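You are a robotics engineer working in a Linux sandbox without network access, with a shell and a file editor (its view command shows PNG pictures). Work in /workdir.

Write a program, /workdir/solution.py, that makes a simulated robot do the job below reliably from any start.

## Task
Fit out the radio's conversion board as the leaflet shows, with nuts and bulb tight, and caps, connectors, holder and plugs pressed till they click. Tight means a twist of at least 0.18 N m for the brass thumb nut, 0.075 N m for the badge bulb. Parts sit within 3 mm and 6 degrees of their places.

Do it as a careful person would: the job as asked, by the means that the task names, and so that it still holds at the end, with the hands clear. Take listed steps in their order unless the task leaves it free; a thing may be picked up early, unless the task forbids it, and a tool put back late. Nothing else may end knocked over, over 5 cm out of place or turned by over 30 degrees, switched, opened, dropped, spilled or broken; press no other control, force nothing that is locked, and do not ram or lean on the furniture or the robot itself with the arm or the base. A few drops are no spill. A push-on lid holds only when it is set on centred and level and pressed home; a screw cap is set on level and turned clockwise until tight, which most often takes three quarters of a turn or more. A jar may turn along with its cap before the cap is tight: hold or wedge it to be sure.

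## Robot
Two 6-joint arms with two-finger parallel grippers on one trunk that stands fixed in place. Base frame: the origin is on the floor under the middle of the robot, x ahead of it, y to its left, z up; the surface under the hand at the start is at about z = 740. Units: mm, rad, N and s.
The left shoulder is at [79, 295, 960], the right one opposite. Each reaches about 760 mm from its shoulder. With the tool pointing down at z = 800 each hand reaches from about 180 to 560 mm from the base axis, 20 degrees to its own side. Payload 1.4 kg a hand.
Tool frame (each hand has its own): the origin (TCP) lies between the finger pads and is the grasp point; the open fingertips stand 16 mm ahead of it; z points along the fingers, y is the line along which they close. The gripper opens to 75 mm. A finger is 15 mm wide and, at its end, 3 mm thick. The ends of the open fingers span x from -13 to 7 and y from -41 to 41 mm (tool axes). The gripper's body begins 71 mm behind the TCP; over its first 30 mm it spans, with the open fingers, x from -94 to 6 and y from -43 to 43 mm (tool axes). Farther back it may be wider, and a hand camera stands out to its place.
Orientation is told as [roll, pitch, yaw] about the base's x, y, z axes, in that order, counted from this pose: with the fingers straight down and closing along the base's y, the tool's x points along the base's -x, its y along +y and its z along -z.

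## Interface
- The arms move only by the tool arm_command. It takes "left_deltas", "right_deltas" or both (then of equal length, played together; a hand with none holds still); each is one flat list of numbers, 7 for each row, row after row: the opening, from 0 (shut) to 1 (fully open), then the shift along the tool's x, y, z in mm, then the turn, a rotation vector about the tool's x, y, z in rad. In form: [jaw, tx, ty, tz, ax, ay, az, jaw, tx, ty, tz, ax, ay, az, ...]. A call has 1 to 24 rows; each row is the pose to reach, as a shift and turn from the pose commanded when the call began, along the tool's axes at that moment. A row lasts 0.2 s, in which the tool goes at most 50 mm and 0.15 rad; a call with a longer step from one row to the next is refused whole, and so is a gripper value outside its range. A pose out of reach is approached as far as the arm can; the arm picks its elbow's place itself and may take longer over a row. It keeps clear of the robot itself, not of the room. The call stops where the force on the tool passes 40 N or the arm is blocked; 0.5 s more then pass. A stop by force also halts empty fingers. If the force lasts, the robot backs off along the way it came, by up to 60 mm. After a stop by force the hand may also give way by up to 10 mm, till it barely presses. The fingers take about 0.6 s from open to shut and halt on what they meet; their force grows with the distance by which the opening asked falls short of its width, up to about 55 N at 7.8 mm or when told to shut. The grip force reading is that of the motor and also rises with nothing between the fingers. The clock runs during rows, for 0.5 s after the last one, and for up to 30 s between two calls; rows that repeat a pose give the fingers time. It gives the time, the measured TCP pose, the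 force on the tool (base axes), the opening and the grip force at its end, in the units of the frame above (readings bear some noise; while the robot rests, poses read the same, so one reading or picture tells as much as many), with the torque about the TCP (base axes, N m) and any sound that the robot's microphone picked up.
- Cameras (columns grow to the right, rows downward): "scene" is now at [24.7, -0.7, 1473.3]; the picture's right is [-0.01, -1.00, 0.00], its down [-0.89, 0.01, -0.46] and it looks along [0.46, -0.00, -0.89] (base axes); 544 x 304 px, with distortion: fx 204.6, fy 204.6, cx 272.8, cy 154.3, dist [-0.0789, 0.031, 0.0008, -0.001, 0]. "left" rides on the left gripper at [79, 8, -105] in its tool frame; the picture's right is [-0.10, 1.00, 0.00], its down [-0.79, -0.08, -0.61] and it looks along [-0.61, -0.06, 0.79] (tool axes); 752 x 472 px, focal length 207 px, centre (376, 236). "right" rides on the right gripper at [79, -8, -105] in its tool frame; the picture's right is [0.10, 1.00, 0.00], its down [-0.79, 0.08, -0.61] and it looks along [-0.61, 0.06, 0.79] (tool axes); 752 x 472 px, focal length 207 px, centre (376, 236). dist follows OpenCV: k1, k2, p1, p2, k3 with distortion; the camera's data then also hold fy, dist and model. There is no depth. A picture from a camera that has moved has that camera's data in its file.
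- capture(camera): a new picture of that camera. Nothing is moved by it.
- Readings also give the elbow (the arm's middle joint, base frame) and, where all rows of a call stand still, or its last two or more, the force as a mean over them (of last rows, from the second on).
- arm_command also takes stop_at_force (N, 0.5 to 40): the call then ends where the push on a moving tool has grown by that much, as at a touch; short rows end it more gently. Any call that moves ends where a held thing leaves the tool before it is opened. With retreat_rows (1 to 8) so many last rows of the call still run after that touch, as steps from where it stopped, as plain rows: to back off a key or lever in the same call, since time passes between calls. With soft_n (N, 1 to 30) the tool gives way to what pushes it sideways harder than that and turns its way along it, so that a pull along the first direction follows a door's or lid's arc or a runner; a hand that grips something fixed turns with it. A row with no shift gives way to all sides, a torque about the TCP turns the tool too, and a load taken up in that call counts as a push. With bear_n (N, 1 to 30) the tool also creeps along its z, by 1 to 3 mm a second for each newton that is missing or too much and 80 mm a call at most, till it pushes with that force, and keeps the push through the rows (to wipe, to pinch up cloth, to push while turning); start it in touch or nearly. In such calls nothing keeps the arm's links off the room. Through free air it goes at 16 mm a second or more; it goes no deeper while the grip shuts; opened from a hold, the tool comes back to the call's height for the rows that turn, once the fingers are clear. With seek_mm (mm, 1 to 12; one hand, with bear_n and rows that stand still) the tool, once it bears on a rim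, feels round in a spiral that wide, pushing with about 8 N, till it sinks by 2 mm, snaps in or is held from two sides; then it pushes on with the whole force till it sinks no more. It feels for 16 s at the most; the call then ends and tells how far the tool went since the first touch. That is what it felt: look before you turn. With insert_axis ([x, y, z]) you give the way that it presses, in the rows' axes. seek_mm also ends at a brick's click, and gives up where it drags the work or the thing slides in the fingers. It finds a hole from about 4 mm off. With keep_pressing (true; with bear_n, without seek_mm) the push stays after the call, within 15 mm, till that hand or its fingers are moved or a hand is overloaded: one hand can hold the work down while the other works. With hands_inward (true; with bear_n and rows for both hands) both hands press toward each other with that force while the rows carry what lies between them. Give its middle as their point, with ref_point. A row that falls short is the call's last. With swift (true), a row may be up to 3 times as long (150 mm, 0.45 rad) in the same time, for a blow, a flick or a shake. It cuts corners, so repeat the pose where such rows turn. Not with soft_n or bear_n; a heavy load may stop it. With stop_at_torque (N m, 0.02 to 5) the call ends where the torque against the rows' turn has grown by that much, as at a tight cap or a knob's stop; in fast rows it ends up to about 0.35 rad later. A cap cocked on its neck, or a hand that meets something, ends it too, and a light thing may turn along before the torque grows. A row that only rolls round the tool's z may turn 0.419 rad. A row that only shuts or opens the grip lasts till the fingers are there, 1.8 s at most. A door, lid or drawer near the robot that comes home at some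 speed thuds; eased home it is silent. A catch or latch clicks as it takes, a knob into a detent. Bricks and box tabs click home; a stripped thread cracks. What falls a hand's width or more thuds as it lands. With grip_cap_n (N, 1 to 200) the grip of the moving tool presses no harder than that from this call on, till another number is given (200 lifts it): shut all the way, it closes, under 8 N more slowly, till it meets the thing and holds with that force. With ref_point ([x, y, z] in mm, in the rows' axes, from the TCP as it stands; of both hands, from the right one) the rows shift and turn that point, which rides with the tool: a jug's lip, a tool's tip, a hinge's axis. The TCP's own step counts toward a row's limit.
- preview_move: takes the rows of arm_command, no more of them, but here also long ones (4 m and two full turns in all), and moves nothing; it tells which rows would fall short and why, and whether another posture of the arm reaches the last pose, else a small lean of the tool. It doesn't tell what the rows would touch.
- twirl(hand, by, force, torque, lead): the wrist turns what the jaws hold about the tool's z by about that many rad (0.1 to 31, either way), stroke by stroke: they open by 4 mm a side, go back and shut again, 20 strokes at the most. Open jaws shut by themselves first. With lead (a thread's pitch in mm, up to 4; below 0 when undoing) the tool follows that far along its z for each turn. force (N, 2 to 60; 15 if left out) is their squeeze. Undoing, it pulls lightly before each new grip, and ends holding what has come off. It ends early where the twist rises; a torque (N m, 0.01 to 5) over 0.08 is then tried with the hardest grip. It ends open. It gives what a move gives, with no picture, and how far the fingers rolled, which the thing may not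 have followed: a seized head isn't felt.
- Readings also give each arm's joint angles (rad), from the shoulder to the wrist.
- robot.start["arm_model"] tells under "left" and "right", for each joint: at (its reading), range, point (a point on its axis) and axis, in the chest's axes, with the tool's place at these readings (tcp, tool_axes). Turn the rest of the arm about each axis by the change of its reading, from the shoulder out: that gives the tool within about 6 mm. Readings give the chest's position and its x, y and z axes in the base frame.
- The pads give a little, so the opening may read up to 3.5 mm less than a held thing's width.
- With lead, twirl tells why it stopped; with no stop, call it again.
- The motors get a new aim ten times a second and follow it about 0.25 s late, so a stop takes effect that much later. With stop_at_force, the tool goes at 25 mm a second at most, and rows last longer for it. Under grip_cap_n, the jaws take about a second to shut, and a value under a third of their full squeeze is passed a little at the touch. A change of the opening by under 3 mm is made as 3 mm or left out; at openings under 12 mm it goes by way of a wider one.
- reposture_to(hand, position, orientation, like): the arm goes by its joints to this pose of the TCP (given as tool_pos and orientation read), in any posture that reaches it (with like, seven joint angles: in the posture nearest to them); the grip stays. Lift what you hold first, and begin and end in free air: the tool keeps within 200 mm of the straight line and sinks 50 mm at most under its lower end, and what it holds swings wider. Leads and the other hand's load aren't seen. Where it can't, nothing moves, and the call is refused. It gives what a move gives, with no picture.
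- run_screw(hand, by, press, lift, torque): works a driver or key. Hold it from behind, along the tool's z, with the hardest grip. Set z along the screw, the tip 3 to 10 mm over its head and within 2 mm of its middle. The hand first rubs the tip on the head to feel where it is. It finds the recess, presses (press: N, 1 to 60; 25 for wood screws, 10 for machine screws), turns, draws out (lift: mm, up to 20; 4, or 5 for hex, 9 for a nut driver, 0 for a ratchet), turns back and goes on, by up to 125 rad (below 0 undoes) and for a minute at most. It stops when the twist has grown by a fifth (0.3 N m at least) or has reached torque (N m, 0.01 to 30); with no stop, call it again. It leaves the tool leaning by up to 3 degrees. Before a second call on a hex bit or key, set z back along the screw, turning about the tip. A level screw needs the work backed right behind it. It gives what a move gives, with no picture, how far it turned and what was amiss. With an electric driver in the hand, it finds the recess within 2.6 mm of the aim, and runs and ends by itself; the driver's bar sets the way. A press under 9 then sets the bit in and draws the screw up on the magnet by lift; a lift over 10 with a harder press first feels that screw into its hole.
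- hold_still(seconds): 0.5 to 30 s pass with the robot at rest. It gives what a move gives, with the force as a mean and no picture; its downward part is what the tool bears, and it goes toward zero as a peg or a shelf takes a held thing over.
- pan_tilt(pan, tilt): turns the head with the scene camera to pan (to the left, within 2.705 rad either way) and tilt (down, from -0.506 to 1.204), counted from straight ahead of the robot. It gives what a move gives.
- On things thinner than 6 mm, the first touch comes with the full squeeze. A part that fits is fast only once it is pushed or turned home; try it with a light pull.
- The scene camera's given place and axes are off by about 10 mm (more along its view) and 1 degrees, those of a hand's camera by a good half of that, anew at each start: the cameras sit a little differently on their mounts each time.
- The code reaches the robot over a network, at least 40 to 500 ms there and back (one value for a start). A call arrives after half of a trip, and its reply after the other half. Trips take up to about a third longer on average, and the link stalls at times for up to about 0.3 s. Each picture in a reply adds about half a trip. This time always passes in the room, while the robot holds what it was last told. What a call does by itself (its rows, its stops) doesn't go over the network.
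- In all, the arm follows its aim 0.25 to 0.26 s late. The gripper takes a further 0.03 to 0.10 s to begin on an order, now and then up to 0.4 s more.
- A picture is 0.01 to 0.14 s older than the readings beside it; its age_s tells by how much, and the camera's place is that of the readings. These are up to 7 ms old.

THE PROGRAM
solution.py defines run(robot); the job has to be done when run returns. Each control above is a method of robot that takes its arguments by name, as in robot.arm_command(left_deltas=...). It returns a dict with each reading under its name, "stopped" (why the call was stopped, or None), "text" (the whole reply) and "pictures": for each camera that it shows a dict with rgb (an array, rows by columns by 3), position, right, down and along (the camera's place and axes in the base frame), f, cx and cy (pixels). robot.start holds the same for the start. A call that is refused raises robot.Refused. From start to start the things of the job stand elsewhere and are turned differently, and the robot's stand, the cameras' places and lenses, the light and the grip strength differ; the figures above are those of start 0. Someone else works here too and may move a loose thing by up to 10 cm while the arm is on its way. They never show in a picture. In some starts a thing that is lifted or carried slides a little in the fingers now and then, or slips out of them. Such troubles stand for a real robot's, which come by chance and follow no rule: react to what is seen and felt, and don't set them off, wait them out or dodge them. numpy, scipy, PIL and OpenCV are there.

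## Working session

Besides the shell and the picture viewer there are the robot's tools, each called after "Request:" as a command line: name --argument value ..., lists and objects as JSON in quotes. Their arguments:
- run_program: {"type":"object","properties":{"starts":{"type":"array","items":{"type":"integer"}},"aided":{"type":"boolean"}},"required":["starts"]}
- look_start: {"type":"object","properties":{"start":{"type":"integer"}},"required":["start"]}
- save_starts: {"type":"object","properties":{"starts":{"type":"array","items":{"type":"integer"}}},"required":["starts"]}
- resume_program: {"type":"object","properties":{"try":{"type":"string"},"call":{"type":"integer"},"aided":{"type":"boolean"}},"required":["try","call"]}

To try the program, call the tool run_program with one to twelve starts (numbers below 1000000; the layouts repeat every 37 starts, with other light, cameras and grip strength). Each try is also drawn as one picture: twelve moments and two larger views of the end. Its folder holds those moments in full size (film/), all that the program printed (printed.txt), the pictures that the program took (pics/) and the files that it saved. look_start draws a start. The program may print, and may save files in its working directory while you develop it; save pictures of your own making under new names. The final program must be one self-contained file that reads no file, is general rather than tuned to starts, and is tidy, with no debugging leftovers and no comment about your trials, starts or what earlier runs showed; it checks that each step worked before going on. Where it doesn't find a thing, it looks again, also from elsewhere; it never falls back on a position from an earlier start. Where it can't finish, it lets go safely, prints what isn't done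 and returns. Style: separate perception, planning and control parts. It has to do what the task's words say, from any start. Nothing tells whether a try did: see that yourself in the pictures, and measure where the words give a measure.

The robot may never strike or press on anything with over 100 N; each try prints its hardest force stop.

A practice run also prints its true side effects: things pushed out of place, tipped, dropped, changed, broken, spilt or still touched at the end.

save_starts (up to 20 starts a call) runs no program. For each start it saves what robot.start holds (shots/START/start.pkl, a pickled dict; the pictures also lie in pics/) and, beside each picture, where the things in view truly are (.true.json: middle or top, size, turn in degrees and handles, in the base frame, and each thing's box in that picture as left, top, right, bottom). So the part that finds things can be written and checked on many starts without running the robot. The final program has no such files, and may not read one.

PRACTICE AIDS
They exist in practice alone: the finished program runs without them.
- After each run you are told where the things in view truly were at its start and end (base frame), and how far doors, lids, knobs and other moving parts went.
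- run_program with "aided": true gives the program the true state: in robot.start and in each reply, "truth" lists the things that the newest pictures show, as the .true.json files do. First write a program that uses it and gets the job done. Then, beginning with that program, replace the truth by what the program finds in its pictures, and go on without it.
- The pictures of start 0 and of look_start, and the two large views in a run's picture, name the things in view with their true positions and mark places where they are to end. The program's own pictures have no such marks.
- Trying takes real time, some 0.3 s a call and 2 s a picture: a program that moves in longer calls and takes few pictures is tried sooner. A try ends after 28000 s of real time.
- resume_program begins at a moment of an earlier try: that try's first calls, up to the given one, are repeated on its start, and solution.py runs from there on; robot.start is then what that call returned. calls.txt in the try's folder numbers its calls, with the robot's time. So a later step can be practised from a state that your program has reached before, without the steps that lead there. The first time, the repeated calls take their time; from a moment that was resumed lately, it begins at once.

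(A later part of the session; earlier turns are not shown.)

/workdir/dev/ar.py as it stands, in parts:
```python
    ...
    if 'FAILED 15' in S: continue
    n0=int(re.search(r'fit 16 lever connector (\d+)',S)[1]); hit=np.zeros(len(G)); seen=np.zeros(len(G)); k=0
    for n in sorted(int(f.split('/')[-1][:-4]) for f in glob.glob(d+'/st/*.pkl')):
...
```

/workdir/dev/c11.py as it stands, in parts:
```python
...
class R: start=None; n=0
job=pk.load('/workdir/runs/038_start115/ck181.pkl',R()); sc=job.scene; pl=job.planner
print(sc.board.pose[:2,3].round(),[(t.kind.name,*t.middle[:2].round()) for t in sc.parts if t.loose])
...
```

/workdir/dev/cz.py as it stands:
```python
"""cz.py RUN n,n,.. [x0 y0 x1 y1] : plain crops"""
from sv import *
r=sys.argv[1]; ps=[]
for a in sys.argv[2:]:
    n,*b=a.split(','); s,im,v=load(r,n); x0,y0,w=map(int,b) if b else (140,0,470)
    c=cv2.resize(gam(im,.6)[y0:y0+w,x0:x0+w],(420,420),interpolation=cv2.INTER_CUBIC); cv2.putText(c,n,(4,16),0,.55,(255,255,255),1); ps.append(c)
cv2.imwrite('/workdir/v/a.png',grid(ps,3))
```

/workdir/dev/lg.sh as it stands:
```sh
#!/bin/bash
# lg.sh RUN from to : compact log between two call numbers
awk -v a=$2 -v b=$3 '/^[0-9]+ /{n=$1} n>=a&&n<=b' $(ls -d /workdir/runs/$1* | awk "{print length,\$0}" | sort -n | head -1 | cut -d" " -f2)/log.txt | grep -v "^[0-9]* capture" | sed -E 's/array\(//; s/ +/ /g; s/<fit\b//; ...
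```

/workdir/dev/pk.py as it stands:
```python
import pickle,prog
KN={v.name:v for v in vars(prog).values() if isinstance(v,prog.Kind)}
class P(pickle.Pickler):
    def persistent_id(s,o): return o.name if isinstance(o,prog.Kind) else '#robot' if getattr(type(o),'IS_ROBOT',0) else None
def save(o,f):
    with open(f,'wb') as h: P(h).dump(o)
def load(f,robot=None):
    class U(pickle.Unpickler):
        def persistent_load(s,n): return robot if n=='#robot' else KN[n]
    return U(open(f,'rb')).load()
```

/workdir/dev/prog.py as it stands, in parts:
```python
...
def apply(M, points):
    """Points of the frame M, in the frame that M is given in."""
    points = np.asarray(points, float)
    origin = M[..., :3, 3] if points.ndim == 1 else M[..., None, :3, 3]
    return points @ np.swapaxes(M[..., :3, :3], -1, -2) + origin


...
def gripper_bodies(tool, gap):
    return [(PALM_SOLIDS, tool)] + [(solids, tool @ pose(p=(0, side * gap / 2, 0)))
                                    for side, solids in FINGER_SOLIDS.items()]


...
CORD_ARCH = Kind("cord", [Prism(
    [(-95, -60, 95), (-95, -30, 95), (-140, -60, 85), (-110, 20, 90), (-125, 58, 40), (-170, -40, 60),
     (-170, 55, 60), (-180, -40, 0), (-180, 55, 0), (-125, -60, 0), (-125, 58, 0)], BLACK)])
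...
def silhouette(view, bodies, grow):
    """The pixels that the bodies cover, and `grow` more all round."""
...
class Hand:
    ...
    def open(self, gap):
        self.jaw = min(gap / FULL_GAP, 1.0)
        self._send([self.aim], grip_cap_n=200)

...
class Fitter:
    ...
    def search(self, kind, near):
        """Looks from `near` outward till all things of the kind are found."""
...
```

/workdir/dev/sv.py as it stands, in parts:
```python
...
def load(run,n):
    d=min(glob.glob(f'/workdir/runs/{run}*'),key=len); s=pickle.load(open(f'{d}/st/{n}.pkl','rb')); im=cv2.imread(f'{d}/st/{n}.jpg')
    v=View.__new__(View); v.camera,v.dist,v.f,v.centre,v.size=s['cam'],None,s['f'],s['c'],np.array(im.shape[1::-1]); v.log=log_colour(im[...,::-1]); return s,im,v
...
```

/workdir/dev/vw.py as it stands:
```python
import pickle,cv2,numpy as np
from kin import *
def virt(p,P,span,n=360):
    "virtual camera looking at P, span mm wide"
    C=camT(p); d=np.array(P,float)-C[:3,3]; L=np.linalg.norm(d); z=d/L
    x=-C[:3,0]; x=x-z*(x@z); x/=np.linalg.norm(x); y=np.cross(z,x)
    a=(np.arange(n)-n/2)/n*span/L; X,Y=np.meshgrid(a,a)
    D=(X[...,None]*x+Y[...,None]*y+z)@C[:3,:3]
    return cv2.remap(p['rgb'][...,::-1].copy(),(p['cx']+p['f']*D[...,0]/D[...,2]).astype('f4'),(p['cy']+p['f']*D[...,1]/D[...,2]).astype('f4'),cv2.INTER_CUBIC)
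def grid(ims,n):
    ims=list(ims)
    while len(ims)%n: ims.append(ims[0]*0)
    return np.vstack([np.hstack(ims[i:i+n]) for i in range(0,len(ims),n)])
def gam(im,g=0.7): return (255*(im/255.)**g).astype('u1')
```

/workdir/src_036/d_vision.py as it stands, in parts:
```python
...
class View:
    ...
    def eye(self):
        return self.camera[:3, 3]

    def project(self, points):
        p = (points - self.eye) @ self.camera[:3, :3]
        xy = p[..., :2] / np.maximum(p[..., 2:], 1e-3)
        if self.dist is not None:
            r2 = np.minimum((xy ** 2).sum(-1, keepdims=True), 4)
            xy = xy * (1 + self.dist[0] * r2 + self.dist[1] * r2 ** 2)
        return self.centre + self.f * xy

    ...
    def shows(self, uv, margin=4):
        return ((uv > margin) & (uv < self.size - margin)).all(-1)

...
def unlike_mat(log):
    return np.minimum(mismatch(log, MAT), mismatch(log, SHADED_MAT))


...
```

View /workdir/v/a.png

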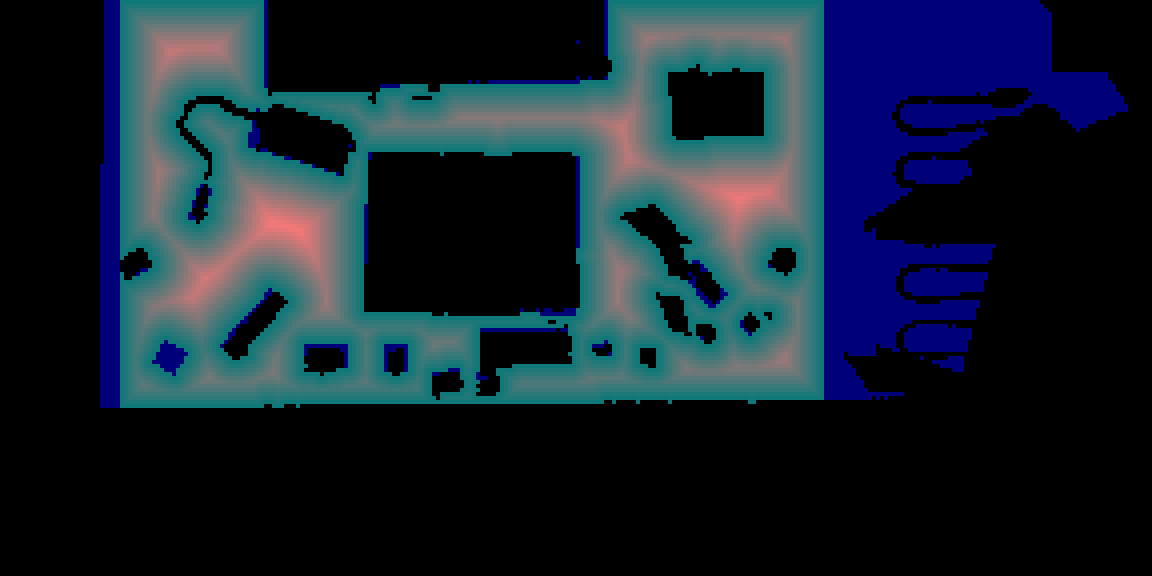

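```bash
cd /workdir/dev && cat sv.py | head -40; grep -n "def unlike_mat" -A14 ../src/d_vision.py; cat > c12.py <<'E'
from sv import *
import glob
ps=[]
for f in sorted(glob.glob('/workdir/runs/038_start115/st/*.pkl'),key=lambda f:int(f.split('/')[-1][:-4])):
    n=f.split('/')[-1][:-4]
    if int(n)>95: break
    s,im,v=load('038_start115',n); P=np.array([560,-85,740.]); uv=v.project(P)
    if v.shows(uv) and norm(P-v.eye)<2*(v.eye[2]-740):
        st=unlike_mat(v.log); u,w=uv.astype(int); print(n,uv.round(),st[w,u].round(2))
        c=im.copy(); cv2.circle(c,(u,w),6,(0,0,255),1); c=cv2.resize(c,(420,264)); cv2.putText(c,n,(4,16),0,.55,(255,255,255),1); ps.append(c)
cv2.imwrite('/workdir/v/a.png',grid(ps[:12],3))
E
python c12.py
```

```text
"""sv.py RUN n n n ... [span] : crops round the TCP, plain and with the believed edges"""
import sys,pickle,glob
from prog import *
from vw import grid,gam
import pk
def load(run,n):
    d=min(glob.glob(f'/workdir/runs/{run}*'),key=len); s=pickle.load(open(f'{d}/st/{n}.pkl','rb')); im=cv2.imread(f'{d}/st/{n}.jpg')
    v=View.__new__(View); v.camera,v.dist,v.f,v.centre,v.size=s['cam'],None,s['f'],s['c'],np.array(im.shape[1::-1]); v.log=log_colour(im[...,::-1]); return s,im,v
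def panel(run,n,span=44,size=330,at=None,dots=True):
    s,im,v=load(run,n); bodies=[(pk.KN[k].solids,M) for k,M,h in s['things']]; g=gripper_bodies(s['tool'],s['gap'])
    c=v.project(apply(s['tool'],(0,0,12)) if at is None else at); z=size/(2*span)
    A=np.array([[-z,0,size/2+z*(c[0]-.5)],[0,-z,size/2+z*(c[1]-.5)]]); a=gam(cv2.warpAffine(im,A,(size,size),flags=cv2.INTER_CUBIC),.7); b=a.copy(); al=bodies+g
    for i in range(len(al)):
        e=Edges.__new__(Edges); e.view=v; P,_=e._visible_points([al[i]]+al[:i]+al[i+1:])
        if len(P):
            for p in (v.project(P)-.5)@A[:,:2].T+A[:,2]: cv2.circle(b,tuple(np.round(p*16).astype(int).tolist()),18,(0,255,255) if i>=len(bodies) else (0,0,255) if s['things'][i][2] else (0,255,0),-1,cv2.LINE_AA,4)
    cv2.putText(a,str(n),(4,16),0,.55,(255,255,255),1); return np.vstack([a,b]) if dots else a
if __name__=='__main__':
    a=sys.argv[2:]; span=[float(x[1:]) for x in a if x[0]=='s'] or [44]; ns=[x for x in a if x.isdigit()]
    cv2.imwrite('/workdir/v/a.png',grid([panel(sys.argv[1],n,span[0],dots='p' not in a) for n in ns],4))
297:def unlike_mat(log):
298-    return np.minimum(mismatch(log, MAT), mismatch(log, SHADED_MAT))
299-
300-
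301-def silhouette(view, bodies, grow):
302-    """The pixels that the bodies cover, and `grow` more all round."""
303-    mask = np.zeros(view.size[::-1], "u1")
304-    for solids, M in bodies:
305-        for solid in solids:
306-            corners = apply(M, solid.corners)
307-            ahead = (corners - view.eye) @ view.camera[:3, 2]
308-            corners += np.outer(np.maximum(8 - ahead, 0), view.camera[:3, 2])
309-            if solid.bulky and ahead.max() > 8:
310-                outline = cv2.convexHull((8 * view.project(corners) - 4).astype("i4"))
311-                cv2.fillConvexPoly(mask, outline, 1, shift=3)
6 [182.  84.] 0.01
8 [310. 216.] 0.0
10 [424. 335.] 1.0
14 [512. 388.] 1.0
23 [432. 268.] 0.83
25 [465. 110.] 0.0
37 [545. 300.] 0.02
39 [617. 252.] 0.0
46 [538. 311.] 1.0
48 [505. 194.] 0.18
50 [550. 300.] 0.01
52 [541. 338.] 1.0
91 [285. 209.] 0.01
94 [269. 223.] 0.01
```

View /workdir/v/a.png

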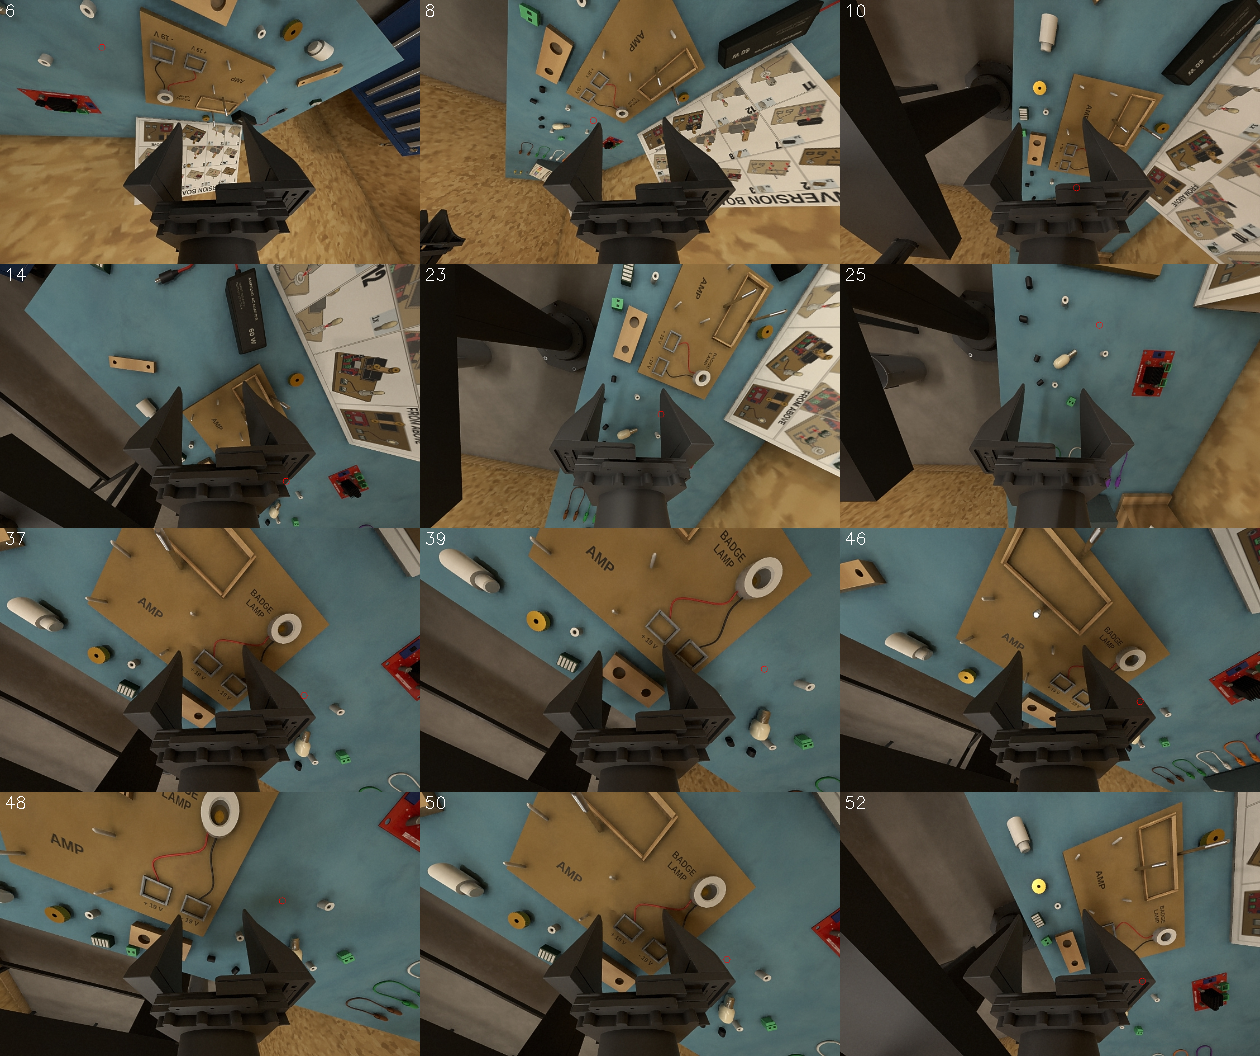

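```bash
cd /workdir/dev && cat > c13.py <<'E'
from sv import *
ps=[]
for run,n in (('038_start115','46'),('038_start124','631'),('038_start119','1146'),('038_start119','917')):
    s,im,v=load(run,n); im=gam(im,.6)
    m=silhouette(v,gripper_bodies(s['tool'],s['gap']),4)
    rear=[(solids[-1:],M) for solids,M in gripper_bodies(s['tool'],s['gap'])]
    m2=np.maximum.accumulate(silhouette(v,rear,16),0)
    for k,c in ((m,(0,255,0)),(m2,(0,0,255))): cv2.drawContours(im,cv2.findContours(k.astype('u1'),cv2.RETR_LIST,cv2.CHAIN_APPROX_NONE)[0],-1,c,1)
    ps.append(im[150:,120:640])
cv2.imwrite('/workdir/v/a.png',grid(ps,2))
E
python c13.py
```

```text
(no output)
```

View /workdir/v/a.png

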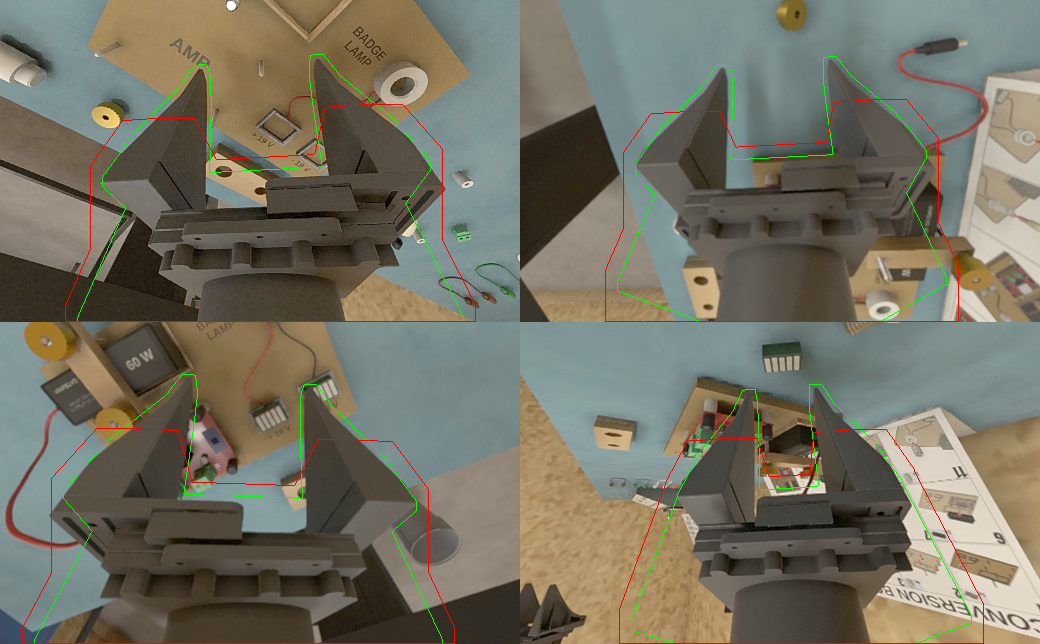

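```bash
cd /workdir && (dev/lg.sh 038_start126 35 66 130; dev/lg.sh 038_start126 220 250 130;  dev/lg.sh 038_start126 335 520 130) | grep -E "LEG|DRAG|TROUBLE|STEP|glide<drag.* [0-9][0-9] \[|close<pick"; cd dev; ls ../runs/038_start126/st | grep jpg | sort -n | awk -F. '($1>35&&$1<66)||($1>220&&$1<250)||($1>335&&$1<420){printf $1" "}'
```

```text
STEP gather clamp bar
STEP gather lever connector
STEP gather bulb
STEP gather lamp holder
STEP gather thumb nut
STEP gather terminal block
STEP gather cap
 LEG drag [706. -5. 746.] right [7. -1. 2.] tilt 50.0 room 0.0182527780001918
48 128s r glide<drag<bring_near 11 [683.7 5.1 757.7] F [7.7 4.2 -4. ]  gap 0.3 0.0
 DRAGGED False [703. -4. 746.]
 TROUBLE the cap has rolled away
STEP fit 0 spacer
 LEG spacer [708. -122. 747.] right yaw 30 tilt 50 -> yaw 32 tilt 50 final lean -0.00 width 12
62 159s r close<pick<fetch 2 [702.9 -124.3 755.3] F [-0.62 -0.01 1.2 ]  gap 11.1 37.2
STEP fit 6 cap
 LEG drag [704. -7. 746.] right [9. -1. 2.] tilt 50.0 room 0.03481009748617425
235 418s r glide<drag<bring_near 12 [691.8 2.9 763.1] F [6.4 3. -0.1]  gap 0.0 0.1
 DRAGGED False [704. -7. 746.]
 TROUBLE the cap has rolled away
 LEG cap [508. -219. 746.] right yaw 48 tilt 40 -> yaw 120 tilt -35 [419. -218. 742.] width 12
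STEP fit 8 cap
 LEG drag [705. -7. 746.] right [9. -1. 2.] tilt 50.0 room 0.028036343152043175
350 620s r glide<drag<bring_near 12 [692.8 3.5 763.3] F [6.6 3.1 -2. ]  gap 0.5 0.0
 DRAGGED False [705. -6. 746.]
 TROUBLE the cap has rolled away
 LEG drag [705. -7. 746.] right [14. -2. 2.] tilt 50.0 room -0.006810216844378075
376 690s r glide<drag<bring_near 14 [690.3 1.5 753.8] F [8.7 5.5 -3.5]  gap 0.3 0.1
 DRAGGED False [704. -7. 746.]
 TROUBLE the cap has rolled away
 TROUBLE the cap is not where it was
 TROUBLE the cap is not where it was
 LEG cap [674. -15. 746.] right yaw 17 tilt 43 askew 50.5 lean 0.34 axis [-0.34 -0.79 -0.52]
 TROUBLE the fingers do not get down round the cap
 LEG cap [674. -15. 746.] right yaw 17 tilt 43 askew 50.5 lean 0.34 axis [-0.34 -0.79 -0.51]
479 914s r close<pick<fetch 2 [669.5 -14. 761. ] F [-2.65 -1.54 2.13]  gap 10.5 53.8
 LEG cap [408. -265. 746.] right yaw -34 tilt 40 -> yaw 120 tilt -35 [404. -263. 742.] width 12
496 940s r close<pick<fetch 2 [402.9 -256.3 754.2] F [-1.98 -0.11 5.16]  gap 10.5 52.9
 LEG cap [405. -263. 748.] right yaw 0 tilt 20 -> yaw 32 tilt 20 final lean -0.00 width 12
512 966s r close<pick<fetch 2 [401.4 -258.6 758.5] F [0.12 0.12 1.85]  gap 10.5 53.3
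37 39 43 45 52 57 60 64 223 226 230 232 239 243 246 248 337 339 341 345 347 354 360 362 364 367 371 373 379 383 386 389 392 395 397 401 403 409 413 415 417 
```

```bash
cd /workdir && (dev/lg.sh 038_start120 834 1010 130; echo STEP; dev/lg.sh 038_start116 824 900 130; echo STEP; dev/lg.sh 038_start126 1087 1260 130;  echo STEP; dev/lg.sh 038_start118 879 1020 130) | grep -E "LEG (plug|drag)|TROUBLE|STEP|REVIEW|close<pick|SLID"
```

```text
STEP fit 15 plug
 TROUBLE the plug is not where it was
 REVIEW cap [519. 319. 746.]
 LEG plug [521. 315. 746.] left yaw 107 tilt -5 -> yaw 60 tilt -5 [475. 308. 746.] width 11.6
852 1608s l close<pick<fetch 2 [529.3 314.7 759.2] F [3.03 0.57 1.66]  gap 10.4 57.0
 SLID
 LEG plug [463. 287. 746.] left yaw -51 tilt 5 -> yaw -105 tilt 5 [435. 250. 746.] width 11.6
873 1640s l close<pick<fetch 2 [471.4 280.9 758.5] F [0.43 0.04 1.54]  gap 10.0 57.3
 LEG plug [433. 236. 746.] left yaw -28 tilt -10 -> yaw -120 tilt -10 [465. 298. 746.] width 11.6
893 1678s l close<pick<fetch 2 [443.8 227.1 755.3] F [1.79 -0.34 2.34]  gap 10.6 57.1
 LEG plug [453. 281. 746.] left yaw -55 tilt -10 -> yaw -120 tilt -10 [445. 298. 746.] width 11.6
911 1705s l close<pick<fetch 2 [461.4 270.8 756. ] F [-3.56 0.43 3.23]  gap 10.6 57.1
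 LEG plug [429. 268. 746.] left yaw -48 tilt 10 -> yaw -90 tilt 10 [505. 350. 746.] width 11.6
934 1746s l close<pick<fetch 2 [438.7 261.2 758.7] F [-1.08 0.32 3.86]  gap 10.4 56.8
 LEG plug [504. 330. 746.] left yaw 91 tilt 40 -> yaw 90 tilt -50 final lean -0.00 width 11.6
950 1771s l close<pick<fetch 2 [512.6 314.5 758. ] F [-4.66 0.82 3.25]  gap 10.0 56.6
STEP fit 16 lever connector
974 1807s l close<pick<fetch 2 [550.3 275.2 767.8] F [-0.8 0.41 2.15]  gap 18.7 57.0
STEP fit 17 lever connector
998 1841s l close<pick<fetch 2 [379.9 273. 767.1] F [-1.6 0.67 0.59]  gap 28.7 56.7
STEP
STEP fit 15 plug
 LEG plug [457. 179. 746.] left yaw -28 tilt -0 -> yaw -105 tilt -0 [545. 305. 746.] width 11.6
832 1351s l close<pick<fetch 2 [448.6 174.5 757. ] F [-1.06 0.59 2.31]  gap 9.9 57.4
 LEG plug [535. 246. 746.] left yaw -95 tilt -5 -> yaw -105 tilt -5 [555. 295. 746.] width 11.6
853 1384s l close<pick<fetch 2 [523.2 244.4 754.2] F [-2.89 0.68 1.33]  gap 9.9 56.4
 LEG plug [546. 247. 746.] left yaw -101 tilt -10 -> yaw -120 tilt -10 [565. 293. 746.] width 11.6
870 1403s l close<pick<fetch 2 [535.8 245.3 754.5] F [-4.66 1.28 1.26]  gap 10.1 57.2
 LEG plug [552. 261. 746.] left yaw -97 tilt -35 -> yaw -15 tilt 55 final lean -0.00 width 11.6
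887 1423s l close<pick<fetch 2 [538. 256.9 753.4] F [-5.44 2.17 2.81]  gap 9.9 57.1
STEP
STEP fit 15 plug
 LEG plug [668. 263. 746.] left yaw 30 tilt 42 askew 50.3 lean 0.00 axis [-0. -0.77 -0.64]
1099 1998s l close<pick<fetch 2 [664.2 261.1 759.4] F [-1.01 -0.06 4.63]  gap 10.3 50.4
 LEG plug [477. 208. 746.] left yaw -52 tilt 5 -> yaw -105 tilt 5 [470. 230. 746.] width 11.6
1117 2026s l close<pick<fetch 2 [478.9 208. 757. ] F [-0.89 0.75 2.3 ]  gap 10.0 53.4
 REVIEW cap [360. 372. 746.]
 LEG plug [473. 205. 746.] left yaw -47 tilt 5 -> yaw -105 tilt 5 [465. 210. 746.] width 11.6
1153 2100s l close<pick<fetch 2 [474.5 205.2 756.6] F [1.84 -0.52 4.29]  gap 10.0 53.1
 LEG plug [468. 191. 746.] left yaw -42 tilt 5 -> yaw -105 tilt 5 [480. 230. 746.] width 11.6
1173 2136s l close<pick<fetch 2 [469.1 191.3 756.6] F [-2.59 1.1 3.18]  gap 10.0 52.7
 REVIEW cap [480. 206. 746.]
 LEG plug [476. 210. 746.] left yaw -50 tilt -5 -> yaw -120 tilt -5 [590. 263. 746.] width 11.6
1207 2205s l close<pick<fetch 2 [479.6 209.1 756.5] F [-1.89 0.2 3.92]  gap 10.3 52.7
 LEG plug [572. 254. 746.] left yaw 73 tilt 40 -> yaw 93 tilt -50 final lean -0.00 width 11.6
1229 2240s l close<pick<fetch 2 [570.4 247.5 757.4] F [2.21 -3.3 7.6 ]  gap 10.0 53.3
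STEP fit 16 lever connector
1253 2274s l close<pick<fetch 2 [509.5 262.8 764. ] F [-2.24 0.74 1.95]  gap 28.9 53.0
STEP
STEP fit 15 plug
 REVIEW cap [505. 335. 746.]
 TROUBLE the plug is not where it was
 LEG plug [509. 327. 746.] left yaw -47 tilt 30 -> yaw -90 tilt 30 [550. 375. 746.] width 11.6
 TROUBLE the plug is not where it was
 REVIEW cap [511. 322. 746.]
 REVIEW cap [504. 332. 746.]
 REVIEW cap [506. 333. 746.]
 REVIEW cap [506. 333. 746.]
 LEG plug [510. 328. 746.] left yaw -47 tilt 35 -> yaw -105 tilt 35 [410. 255. 746.] width 11.6
949 1851s l close<pick<fetch 2 [493.9 325.4 757.6] F [-0.97 -0.06 1.16]  gap 10.8 50.9
 LEG plug [408. 245. 746.] left yaw -36 tilt -0 -> yaw -105 tilt -0 [555. 375. 746.] width 11.6
969 1889s l close<pick<fetch 2 [392.8 246.4 756.3] F [0.78 -0.78 2.12]  gap 10.5 51.2
 LEG plug [550. 355. 746.] left yaw 74 tilt 40 -> yaw 93 tilt -50 final lean -0.00 width 11.6
986 1917s l close<pick<fetch 2 [535.5 349.8 750.6] F [-2.17 0.15 2.45]  gap 10.5 51.1
 SLID
STEP fit 16 lever connector
1010 1956s l close<pick<fetch 2 [427.4 311.7 760.4] F [-1.37 0.37 1.22]  gap 28.7 50.4
```

```bash
cd /workdir && (dev/lg.sh 038_start126 220 240 130;  dev/lg.sh 038_start126 362 402 130) | grep -v "fit board"; cd dev; python cz.py 038_start126 232,260,100,240 239 373,260,100,240 379 401 403
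```

```text
220 374s l glide<rise<press_home 3 [550.3 72.5 826.3] F [-4. 1.3 -0.8]  gap 0.0 0.0
 POKED True
CHECKPOINT 220
STEP fit 6 cap
221 378s l park<travel<observe 15 [281.4 482.5 997.6] F [2.9 1.6 1.8]  gap 75.1 0.0
222 382s r travel<observe<inspect 18 [663.2 -30. 867.1] F [1.3 0.4 1.8]  gap 75.1 0.1
224 388s r park<travel<observe 18 [287.4 -478.7 999.6] F [2.6 -3.3 1.9]  gap 75.1 0.0
225 392s l travel<observe<inspect 19 [672.2 18.9 818.4] F [0.5 -0.1 1.5]  gap 75.1 0.0
 LEG drag [704. -7. 746.] right [9. -1. 2.] tilt 50.0 room 0.03481009748617425
227 399s l park<travel<drag 20 [282.3 486.2 996.6] F [2.4 3. 1.6]  gap 75.1 0.0
228 404s r travel<drag<bring_near 20 [700.5 -1. 801.5] F [-2. -0.5 1.3]  gap 75.1 0.0
229 409s r close<drag<bring_near 2 [700.6 -1.8 798.7] F [-0.68 -0.4 -0.07]  gap 0.0 0.1
 fit cap 53 0.93 4 [0.5 -1. -1.6 0. -0.1 -12.7]
231 411s r glide<drag<bring_near 3 [702.3 -1.5 782.6] F [-6.2 -2.8 1.5]  gap 0.0 0.1
 fit cap 57 0.94 1 [1.4 -1.7 -2. 0. -0. -1.3]
233 413s r glide<drag<bring_near 3 [703. -2.4 770.2] F [-7. -3.1 1.4]  gap 0.0 0.0
234 415s r glide<drag<bring_near 4 [706.1 0.2 761.5] F [-6.6 -3.6 4.4]  gap 0.0 0.1
235 418s r glide<drag<bring_near 12 [691.8 2.9 763.1] F [6.4 3. -0.1]  gap 0.0 0.1
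236 420s r glide<rise<drag 5 [692.5 0.3 798.4] F [0. 0.4 -2.1]  gap 0.0 0.0
237 424s r park<travel<observe 20 [284.6 -478.8 1000.3] F [3.6 -0.8 2.1]  gap 74.8 0.0
238 429s l travel<observe<drag 19 [661. 11.4 857.2] F [-7.5 3.2 0.9]  gap 75.1 0.1
 DRAGGED False [704. -7. 746.]
 TROUBLE the cap has rolled away
240 431s l open<recover<do 1 [660.9 11.3 857.3] F [-6.3 2.87 0.32]  gap 75.1 0.1
363 654s r travel<observe<inspect 3 [646.6 -37.9 827.1] F [-0.4 -0.2 1.8]  gap 75.1 0.1
365 659s r park<travel<observe 18 [284.4 -479.2 994.3] F [2.6 -2.7 2. ]  gap 75.1 0.0
366 664s l travel<observe<inspect 19 [676.8 21. 817.1] F [-8.7 2.6 1.3]  gap 75.1 0.1
 LEG drag [705. -7. 746.] right [14. -2. 2.] tilt 50.0 room -0.006810216844378075
368 670s l park<travel<drag 20 [281.4 487.8 994.1] F [3. 2.4 2.1]  gap 75.1 0.0
369 675s r travel<drag<bring_near 20 [703.5 -0.9 799.8] F [-9.9 -5.8 2.7]  gap 75.1 0.0
370 681s r close<drag<bring_near 2 [703.6 -1.6 798.9] F [-0.91 -0.21 -0.04]  gap 0.3 0.0
 fit cap 54 0.91 1 [0.7 -1.2 -2. -0. 0. -3.8]
372 683s r glide<drag<bring_near 3 [708.3 -2.4 783.6] F [-6.3 -3.1 1.5]  gap 0.3 0.0
 fit cap 57 0.95 1 [1.5 -1.5 -2. 0.1 -0.3 -2.1]
374 685s r glide<drag<bring_near 3 [707.6 -1.6 767.4] F [-7.7 -4.4 2.4]  gap 0.3 0.1
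375 686s r glide<drag<bring_near 4 [709.9 -0.7 759.9] F [6.4 2.4 -0.2]  gap 0.3 0.2
376 690s r glide<drag<bring_near 14 [690.3 1.5 753.8] F [8.7 5.5 -3.5]  gap 0.3 0.1
377 692s r glide<rise<drag 4 [692.4 -1.8 790.8] F [4.3 2.4 -3.1]  gap 0.3 0.0
378 696s r travel<observe<drag 17 [619.6 -27.5 888.1] F [5.5 3.5 0.3]  gap 74.5 0.1
 DRAGGED False [704. -7. 746.]
 TROUBLE the cap has rolled away
380 698s r open<recover<do 1 [619.5 -27.5 888.2] F [5.78 2.77 -0.55]  gap 74.5 0.0
381 699s r glide<recover<do 1 [619.3 -29.5 887.2] F [1.6 2.4 -0.8]  gap 74.5 0.1
382 702s r travel<observe<reclaim 15 [513.8 -100.6 808.6] F [-4.8 -2. 1.1]  gap 74.5 0.1
384 706s r park<travel<observe 14 [282.2 -476.1 998.5] F [-0.2 0.5 -1.6]  gap 74.5 0.1
385 710s l travel<observe<search 17 [638.1 61.3 943. ] F [-7.2 1.4 -2. ]  gap 75.1 0.0
387 716s l park<travel<observe 17 [283.7 485.4 994.2] F [-0.6 -0.6 -2.1]  gap 75.1 0.1
388 720s r travel<observe<search 18 [633.4 -0.2 859.2] F [-8.1 -3.7 -0.6]  gap 74.5 0.0
390 725s r park<travel<observe 18 [284.6 -479.3 1000.5] F [3.1 -1.7 1.9]  gap 74.5 0.1
391 729s l travel<observe<search 17 [675.9 85.7 874.7] F [-9.8 3.5 0. ]  gap 75.1 0.1
393 734s l park<travel<observe 17 [280.1 482.5 996.8] F [-2.5 -2.2 -3. ]  gap 75.1 0.0
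394 738s r travel<observe<search 17 [693.9 -101.7 814.2] F [1.6 -0.5 1.6]  gap 74.5 0.1
396 744s r travel<observe<search 22 [485.9 21.7 858.3] F [-0.7 -1.2 -0.9]  gap 74.5 0.2
398 750s r park<travel<observe 14 [472.5 -333.6 948.6] F [7.1 1.2 0.8]  gap 74.5 0.1
399 753s r park<travel<observe 14 [282.6 -478.4 1000.5] F [2.9 -1.8 2. ]  gap 74.5 0.0
400 757s l travel<observe<search 14 [598.3 328. 855.4] F [4.4 1.1 -0.3]  gap 75.1 0.0
402 761s l travel<observe<inspect 10 [321.6 436.2 782.9] F [0.6 0.4 1.1]  gap 75.1 0.1
```

View /workdir/v/a.png

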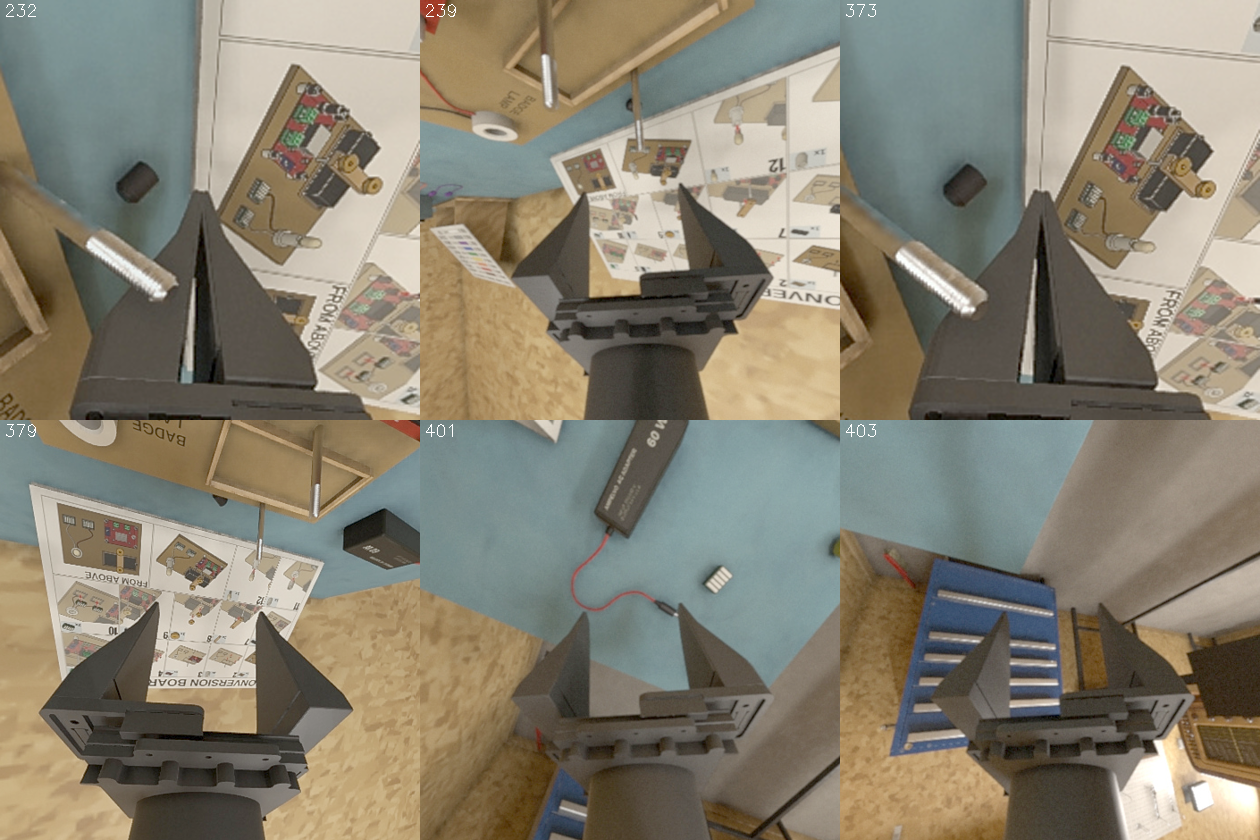

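```bash
cd /workdir/dev && cat > c14.py <<'E'
from sv import *
import re
ps=[]
for st in (119,113,117,122,116,120):
    run=f'038_start{st}'; L=open(f'/workdir/runs/{run}/sum.txt').read(); n0=int(re.search(r'fit 16 lever connector (\d+)',L)[1]); n1=int(re.search(r'fit 18 lamp holder (\d+)',L)[1])
    best=None
    for f in glob.glob(f'/workdir/runs/{run}/st/*.pkl'):
        n=int(f.split('/')[-1][:-4])
        if n<=n0: continue
        s=pickle.load(open(f,'rb')); B=[M for k,M,h in s['things'] if k=='board'][0]; P=apply(B,(-140,0,70)); d=P-s['cam'][:3,3]
        c=apply(inv(s['cam']),P)
        if c[2]<30: continue
        uv=c[:2]/c[2]*s['f']+s['c']
        if not(40<uv[0]<710 and 50<uv[1]<420) or (190<uv[0]<560 and uv[1]>170): continue
        sc=abs(d[2])/norm(d)+norm(d)/700
        if best is None or sc<best[0]: best=(sc,n,B,P)
    s,im,v=load(run,best[1]); im=gam(im,.6); B=best[2]
    from scipy.spatial import ConvexHull
    C=apply(B,CORD_ARCH.corners); cv2.polylines(im,[cv2.convexHull(v.project(C).astype('i4'))],True,(0,255,0),1)
    for z in (95,135):
        q=apply(B,[(-100,-45,z),(-170,-45,z),(-170,52,z),(-100,52,z)]); cv2.polylines(im,[v.project(q).astype('i4')],True,(255,0,255) if z>100 else (0,255,255),1)
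    c=v.project(best[3]); A=np.array([[1.6,0,210-1.6*c[0]],[0,1.6,210-1.6*c[1]]]); a=cv2.warpAffine(im,A,(420,420)); cv2.putText(a,f'{st} {best[1]} eye z {v.eye[2]-740:.0f}',(4,16),0,.55,(255,255,255),1); ps.append(a)
cv2.imwrite('/workdir/v/a.png',grid(ps,3))
E
python c14.py
```

```text
(no output)
```

View /workdir/v/a.png

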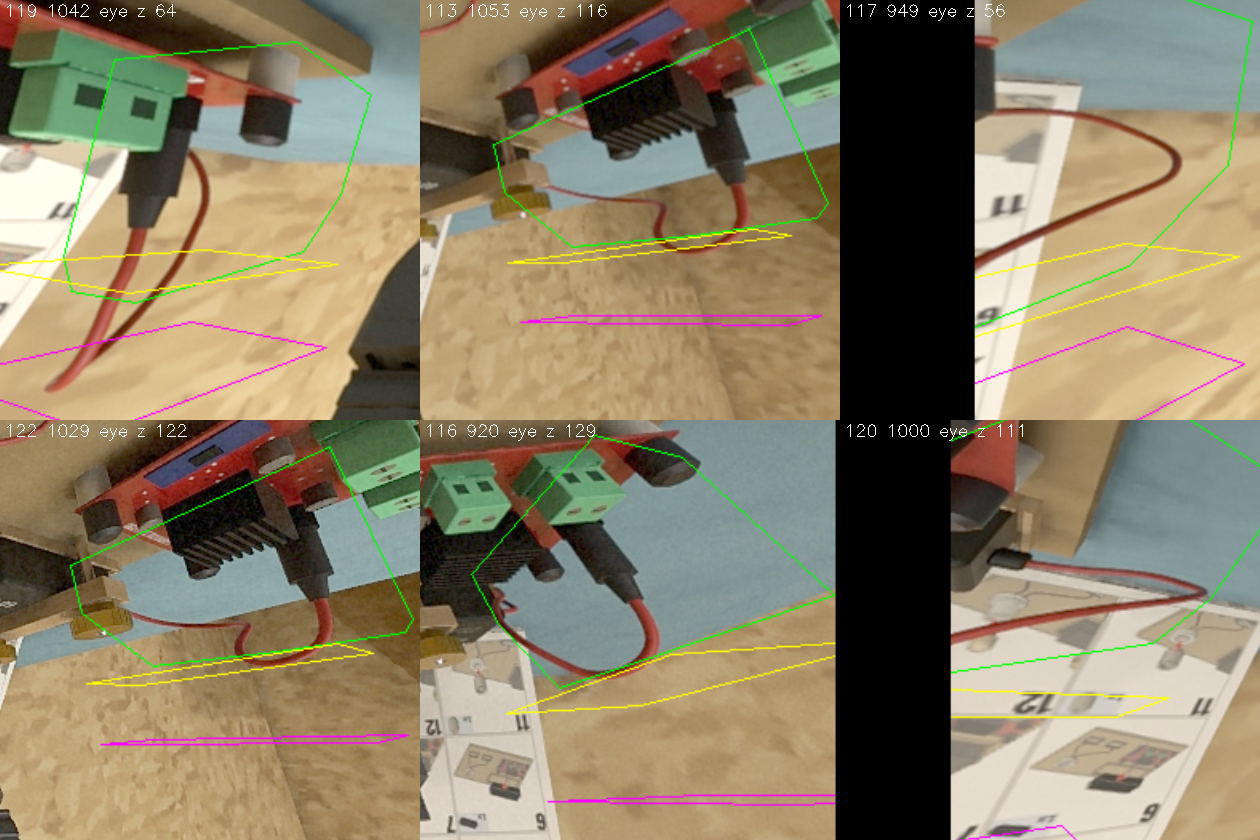

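```bash
cd /workdir && cp -r src src_038 && sed -n 295,372p src/d_vision.py; cat dev/ed.py; grep -n "def within_reach" -A14 src/c_belief.py; grep -n "def stretch_to" -A6 src/*.py
```

```text
def unlike_mat(log):
    return np.minimum(mismatch(log, MAT), mismatch(log, SHADED_MAT))


def silhouette(view, bodies, grow):
    """The pixels that the bodies cover, and `grow` more all round."""
    mask = np.zeros(view.size[::-1], "u1")
    for solids, M in bodies:
        for solid in solids:
            corners = apply(M, solid.corners)
            ahead = (corners - view.eye) @ view.camera[:3, 2]
            corners += np.outer(np.maximum(8 - ahead, 0), view.camera[:3, 2])
            if solid.bulky and ahead.max() > 8:
                outline = cv2.convexHull((8 * view.project(corners) - 4).astype("i4"))
                cv2.fillConvexPoly(mask, outline, 1, shift=3)
    return cv2.dilate(mask, np.ones((2 * grow + 1,) * 2, "u1")) > 0


def blobs(mask):
    """The pixel centres of each patch of a mask."""
    mask = cv2.morphologyEx(mask.astype("u1"), cv2.MORPH_CLOSE, np.ones((3, 3), "u1"))
    labels, _ = ndimage.label(ndimage.binary_opening(mask, np.ones((2, 2))), np.ones((3, 3)))
    for n, (rows, columns) in enumerate(ndimage.find_objects(labels), 1):
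        v, u = np.nonzero(labels[rows, columns] == n)
        if len(u) >= 12:
            yield np.c_[u + columns.start, v + rows.start] + 0.5


def guess_poses(view, kind, blob, hidden, floor):
    """Resting poses whose silhouettes overlap the blob, as (overlap, pose), the best first."""
    centre = blob.mean(0)
    spot = view.on_level(centre, floor + min(kind.high - kind.low) / 2)
    spread = view.project(spot + kind.radius * np.vstack([np.eye(3), -np.eye(3)])) - centre
    half = 1.15 * norm(spread, axis=0) / np.sqrt(2) + 1
    cell = np.maximum(half / 15, 0.7)
    uv = centre + np.mgrid[-15:16, -15:16].reshape(2, -1).T * cell
    rays, area = view.rays(uv), len(blob) / cell.prod()
    field = np.zeros(hidden.shape, "f4")
    field[blob[:, 1].astype(int), blob[:, 0].astype(int)] = 1
    shape = [s for s in kind.solids if s.bulky and s.sharp]
    guesses = []
    for rank, rest in enumerate(kind.rests):
        turns = kind.turns if abs(rest[2, 2]) > 0.5 else 1
        for n, yaw in enumerate(np.arange(0, 360 / turns, 15) if turns else [0]):
            R = rot("z", yaw * DEG) @ rest
            M = kind.resting(R, spot[:2], floor)
            covered = uv[cast(view.eye, rays, [(shape, M)])[2] == 0]
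            if n == 0 and not 0.25 < area / (len(covered) + 1) < 3:
                break
            z = apply(M, kind.middle)[2]
            slide = view.on_level(centre, z) - view.on_level(covered.mean(0), z)
            u, v = np.clip(covered + centre - covered.mean(0), 0, view.size - 1).astype(int).T
            common = field[v, u].sum()
            overlap = common / (area + len(covered) - 0.7 * hidden[v, u].sum() - common)
            guesses.append((overlap - 0.06 * (rank > 0), shifted(M, slide)))
    return sorted(guesses, key=lambda guess: -guess[0])


def shading_error(view, thing_body, others, points):
    """What is left between picture and model around the points, once the brightness of the
    body and of its ground are matched."""
    uv = view.project(points)
    low, high = uv.min(0) - 2, uv.max(0) + 2
    cell = max((high - low).max() / 70, 0.5)
    grid = np.dstack(np.meshgrid(*[np.arange(a, b, cell) for a, b in zip(low, high)]))
    _, colour, which = cast(view.eye, view.rays(grid).reshape(-1, 3), [thing_body] + others)
    blur = (0.7 / cell, 0.7 / cell, 0)
    inside = ndimage.gaussian_filter((which == 0).reshape(grid.shape[:2] + (1,)).astype("f4"), blur)
    left = view.sample(grid) - log_colour(ndimage.gaussian_filter(colour.reshape(grid.shape[:2] + (3,)), blur))
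    ramp = (grid - grid.mean((0, 1))) / (high - low)
    terms = np.dstack([inside, 1 - inside, ramp * (1 - inside)]).reshape(-1, 4)
    left = left.reshape(-1, 3)
    left = left - terms @ np.linalg.lstsq(terms, left, rcond=None)[0]
    return np.minimum(((left - 0.6 * left.mean(1, keepdims=True)) ** 2).sum(1), 0.1).mean()


import glob
def sub(f,*pairs):
    g=glob.glob(f'/workdir/src/{f}*.py') if '/' not in f else []
    f=g[0] if g else '/workdir/'+f.removeprefix('/workdir/'); s=open(f).read()
    for a,b in pairs:
        assert s.count(a)>=1,(f,a); s=s.replace(a,b)
    open(f,'w').write(s)
111:    def within_reach(self, M):
112-        """M, or the pose next to it on the same level that the arm can take."""
113-        inward = unit((shoulder(self.side) - M[:3, 3]) * (1, 1, 0))
114-        poses = shifted(M, np.outer((0, 10, 20, 35, 50, 70, -15, -30, -60), inward))
115-        return poses[np.minimum(self.reach(poses)[1], 0.01).argmax()]
116-
117-    def joints_for(self, M):
118-        q = self.reach(M)[0]
119-        return q - (self._true_joints(q) - q - self.errors[self.OFFSET])
120-
121-    def jacobian(self, camera=False):
122-        """The world twist of the tool, or of its camera, for each error of the belief."""
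123-        _, points, axes = chain(self.side, self._true_joints(self.q))
124-        joints = adjoint(self.base) @ np.c_[np.cross(points, axes), axes].T
125-        mount = adjoint(self.pose @ self.mount) * camera
src/a_geometry.py:98:def stretch_to(point):
src/a_geometry.py-99-    """How far a point lies from the nearer shoulder, seen from above."""
src/a_geometry.py-100-    return min(norm((point - shoulder(side))[:2]) for side in (1, -1))
src/a_geometry.py-101-
src/a_geometry.py-102-
src/a_geometry.py-103-def chain(side, q):
src/a_geometry.py-104-    """Tool pose, and a point on and the direction of each joint's axis."""
```

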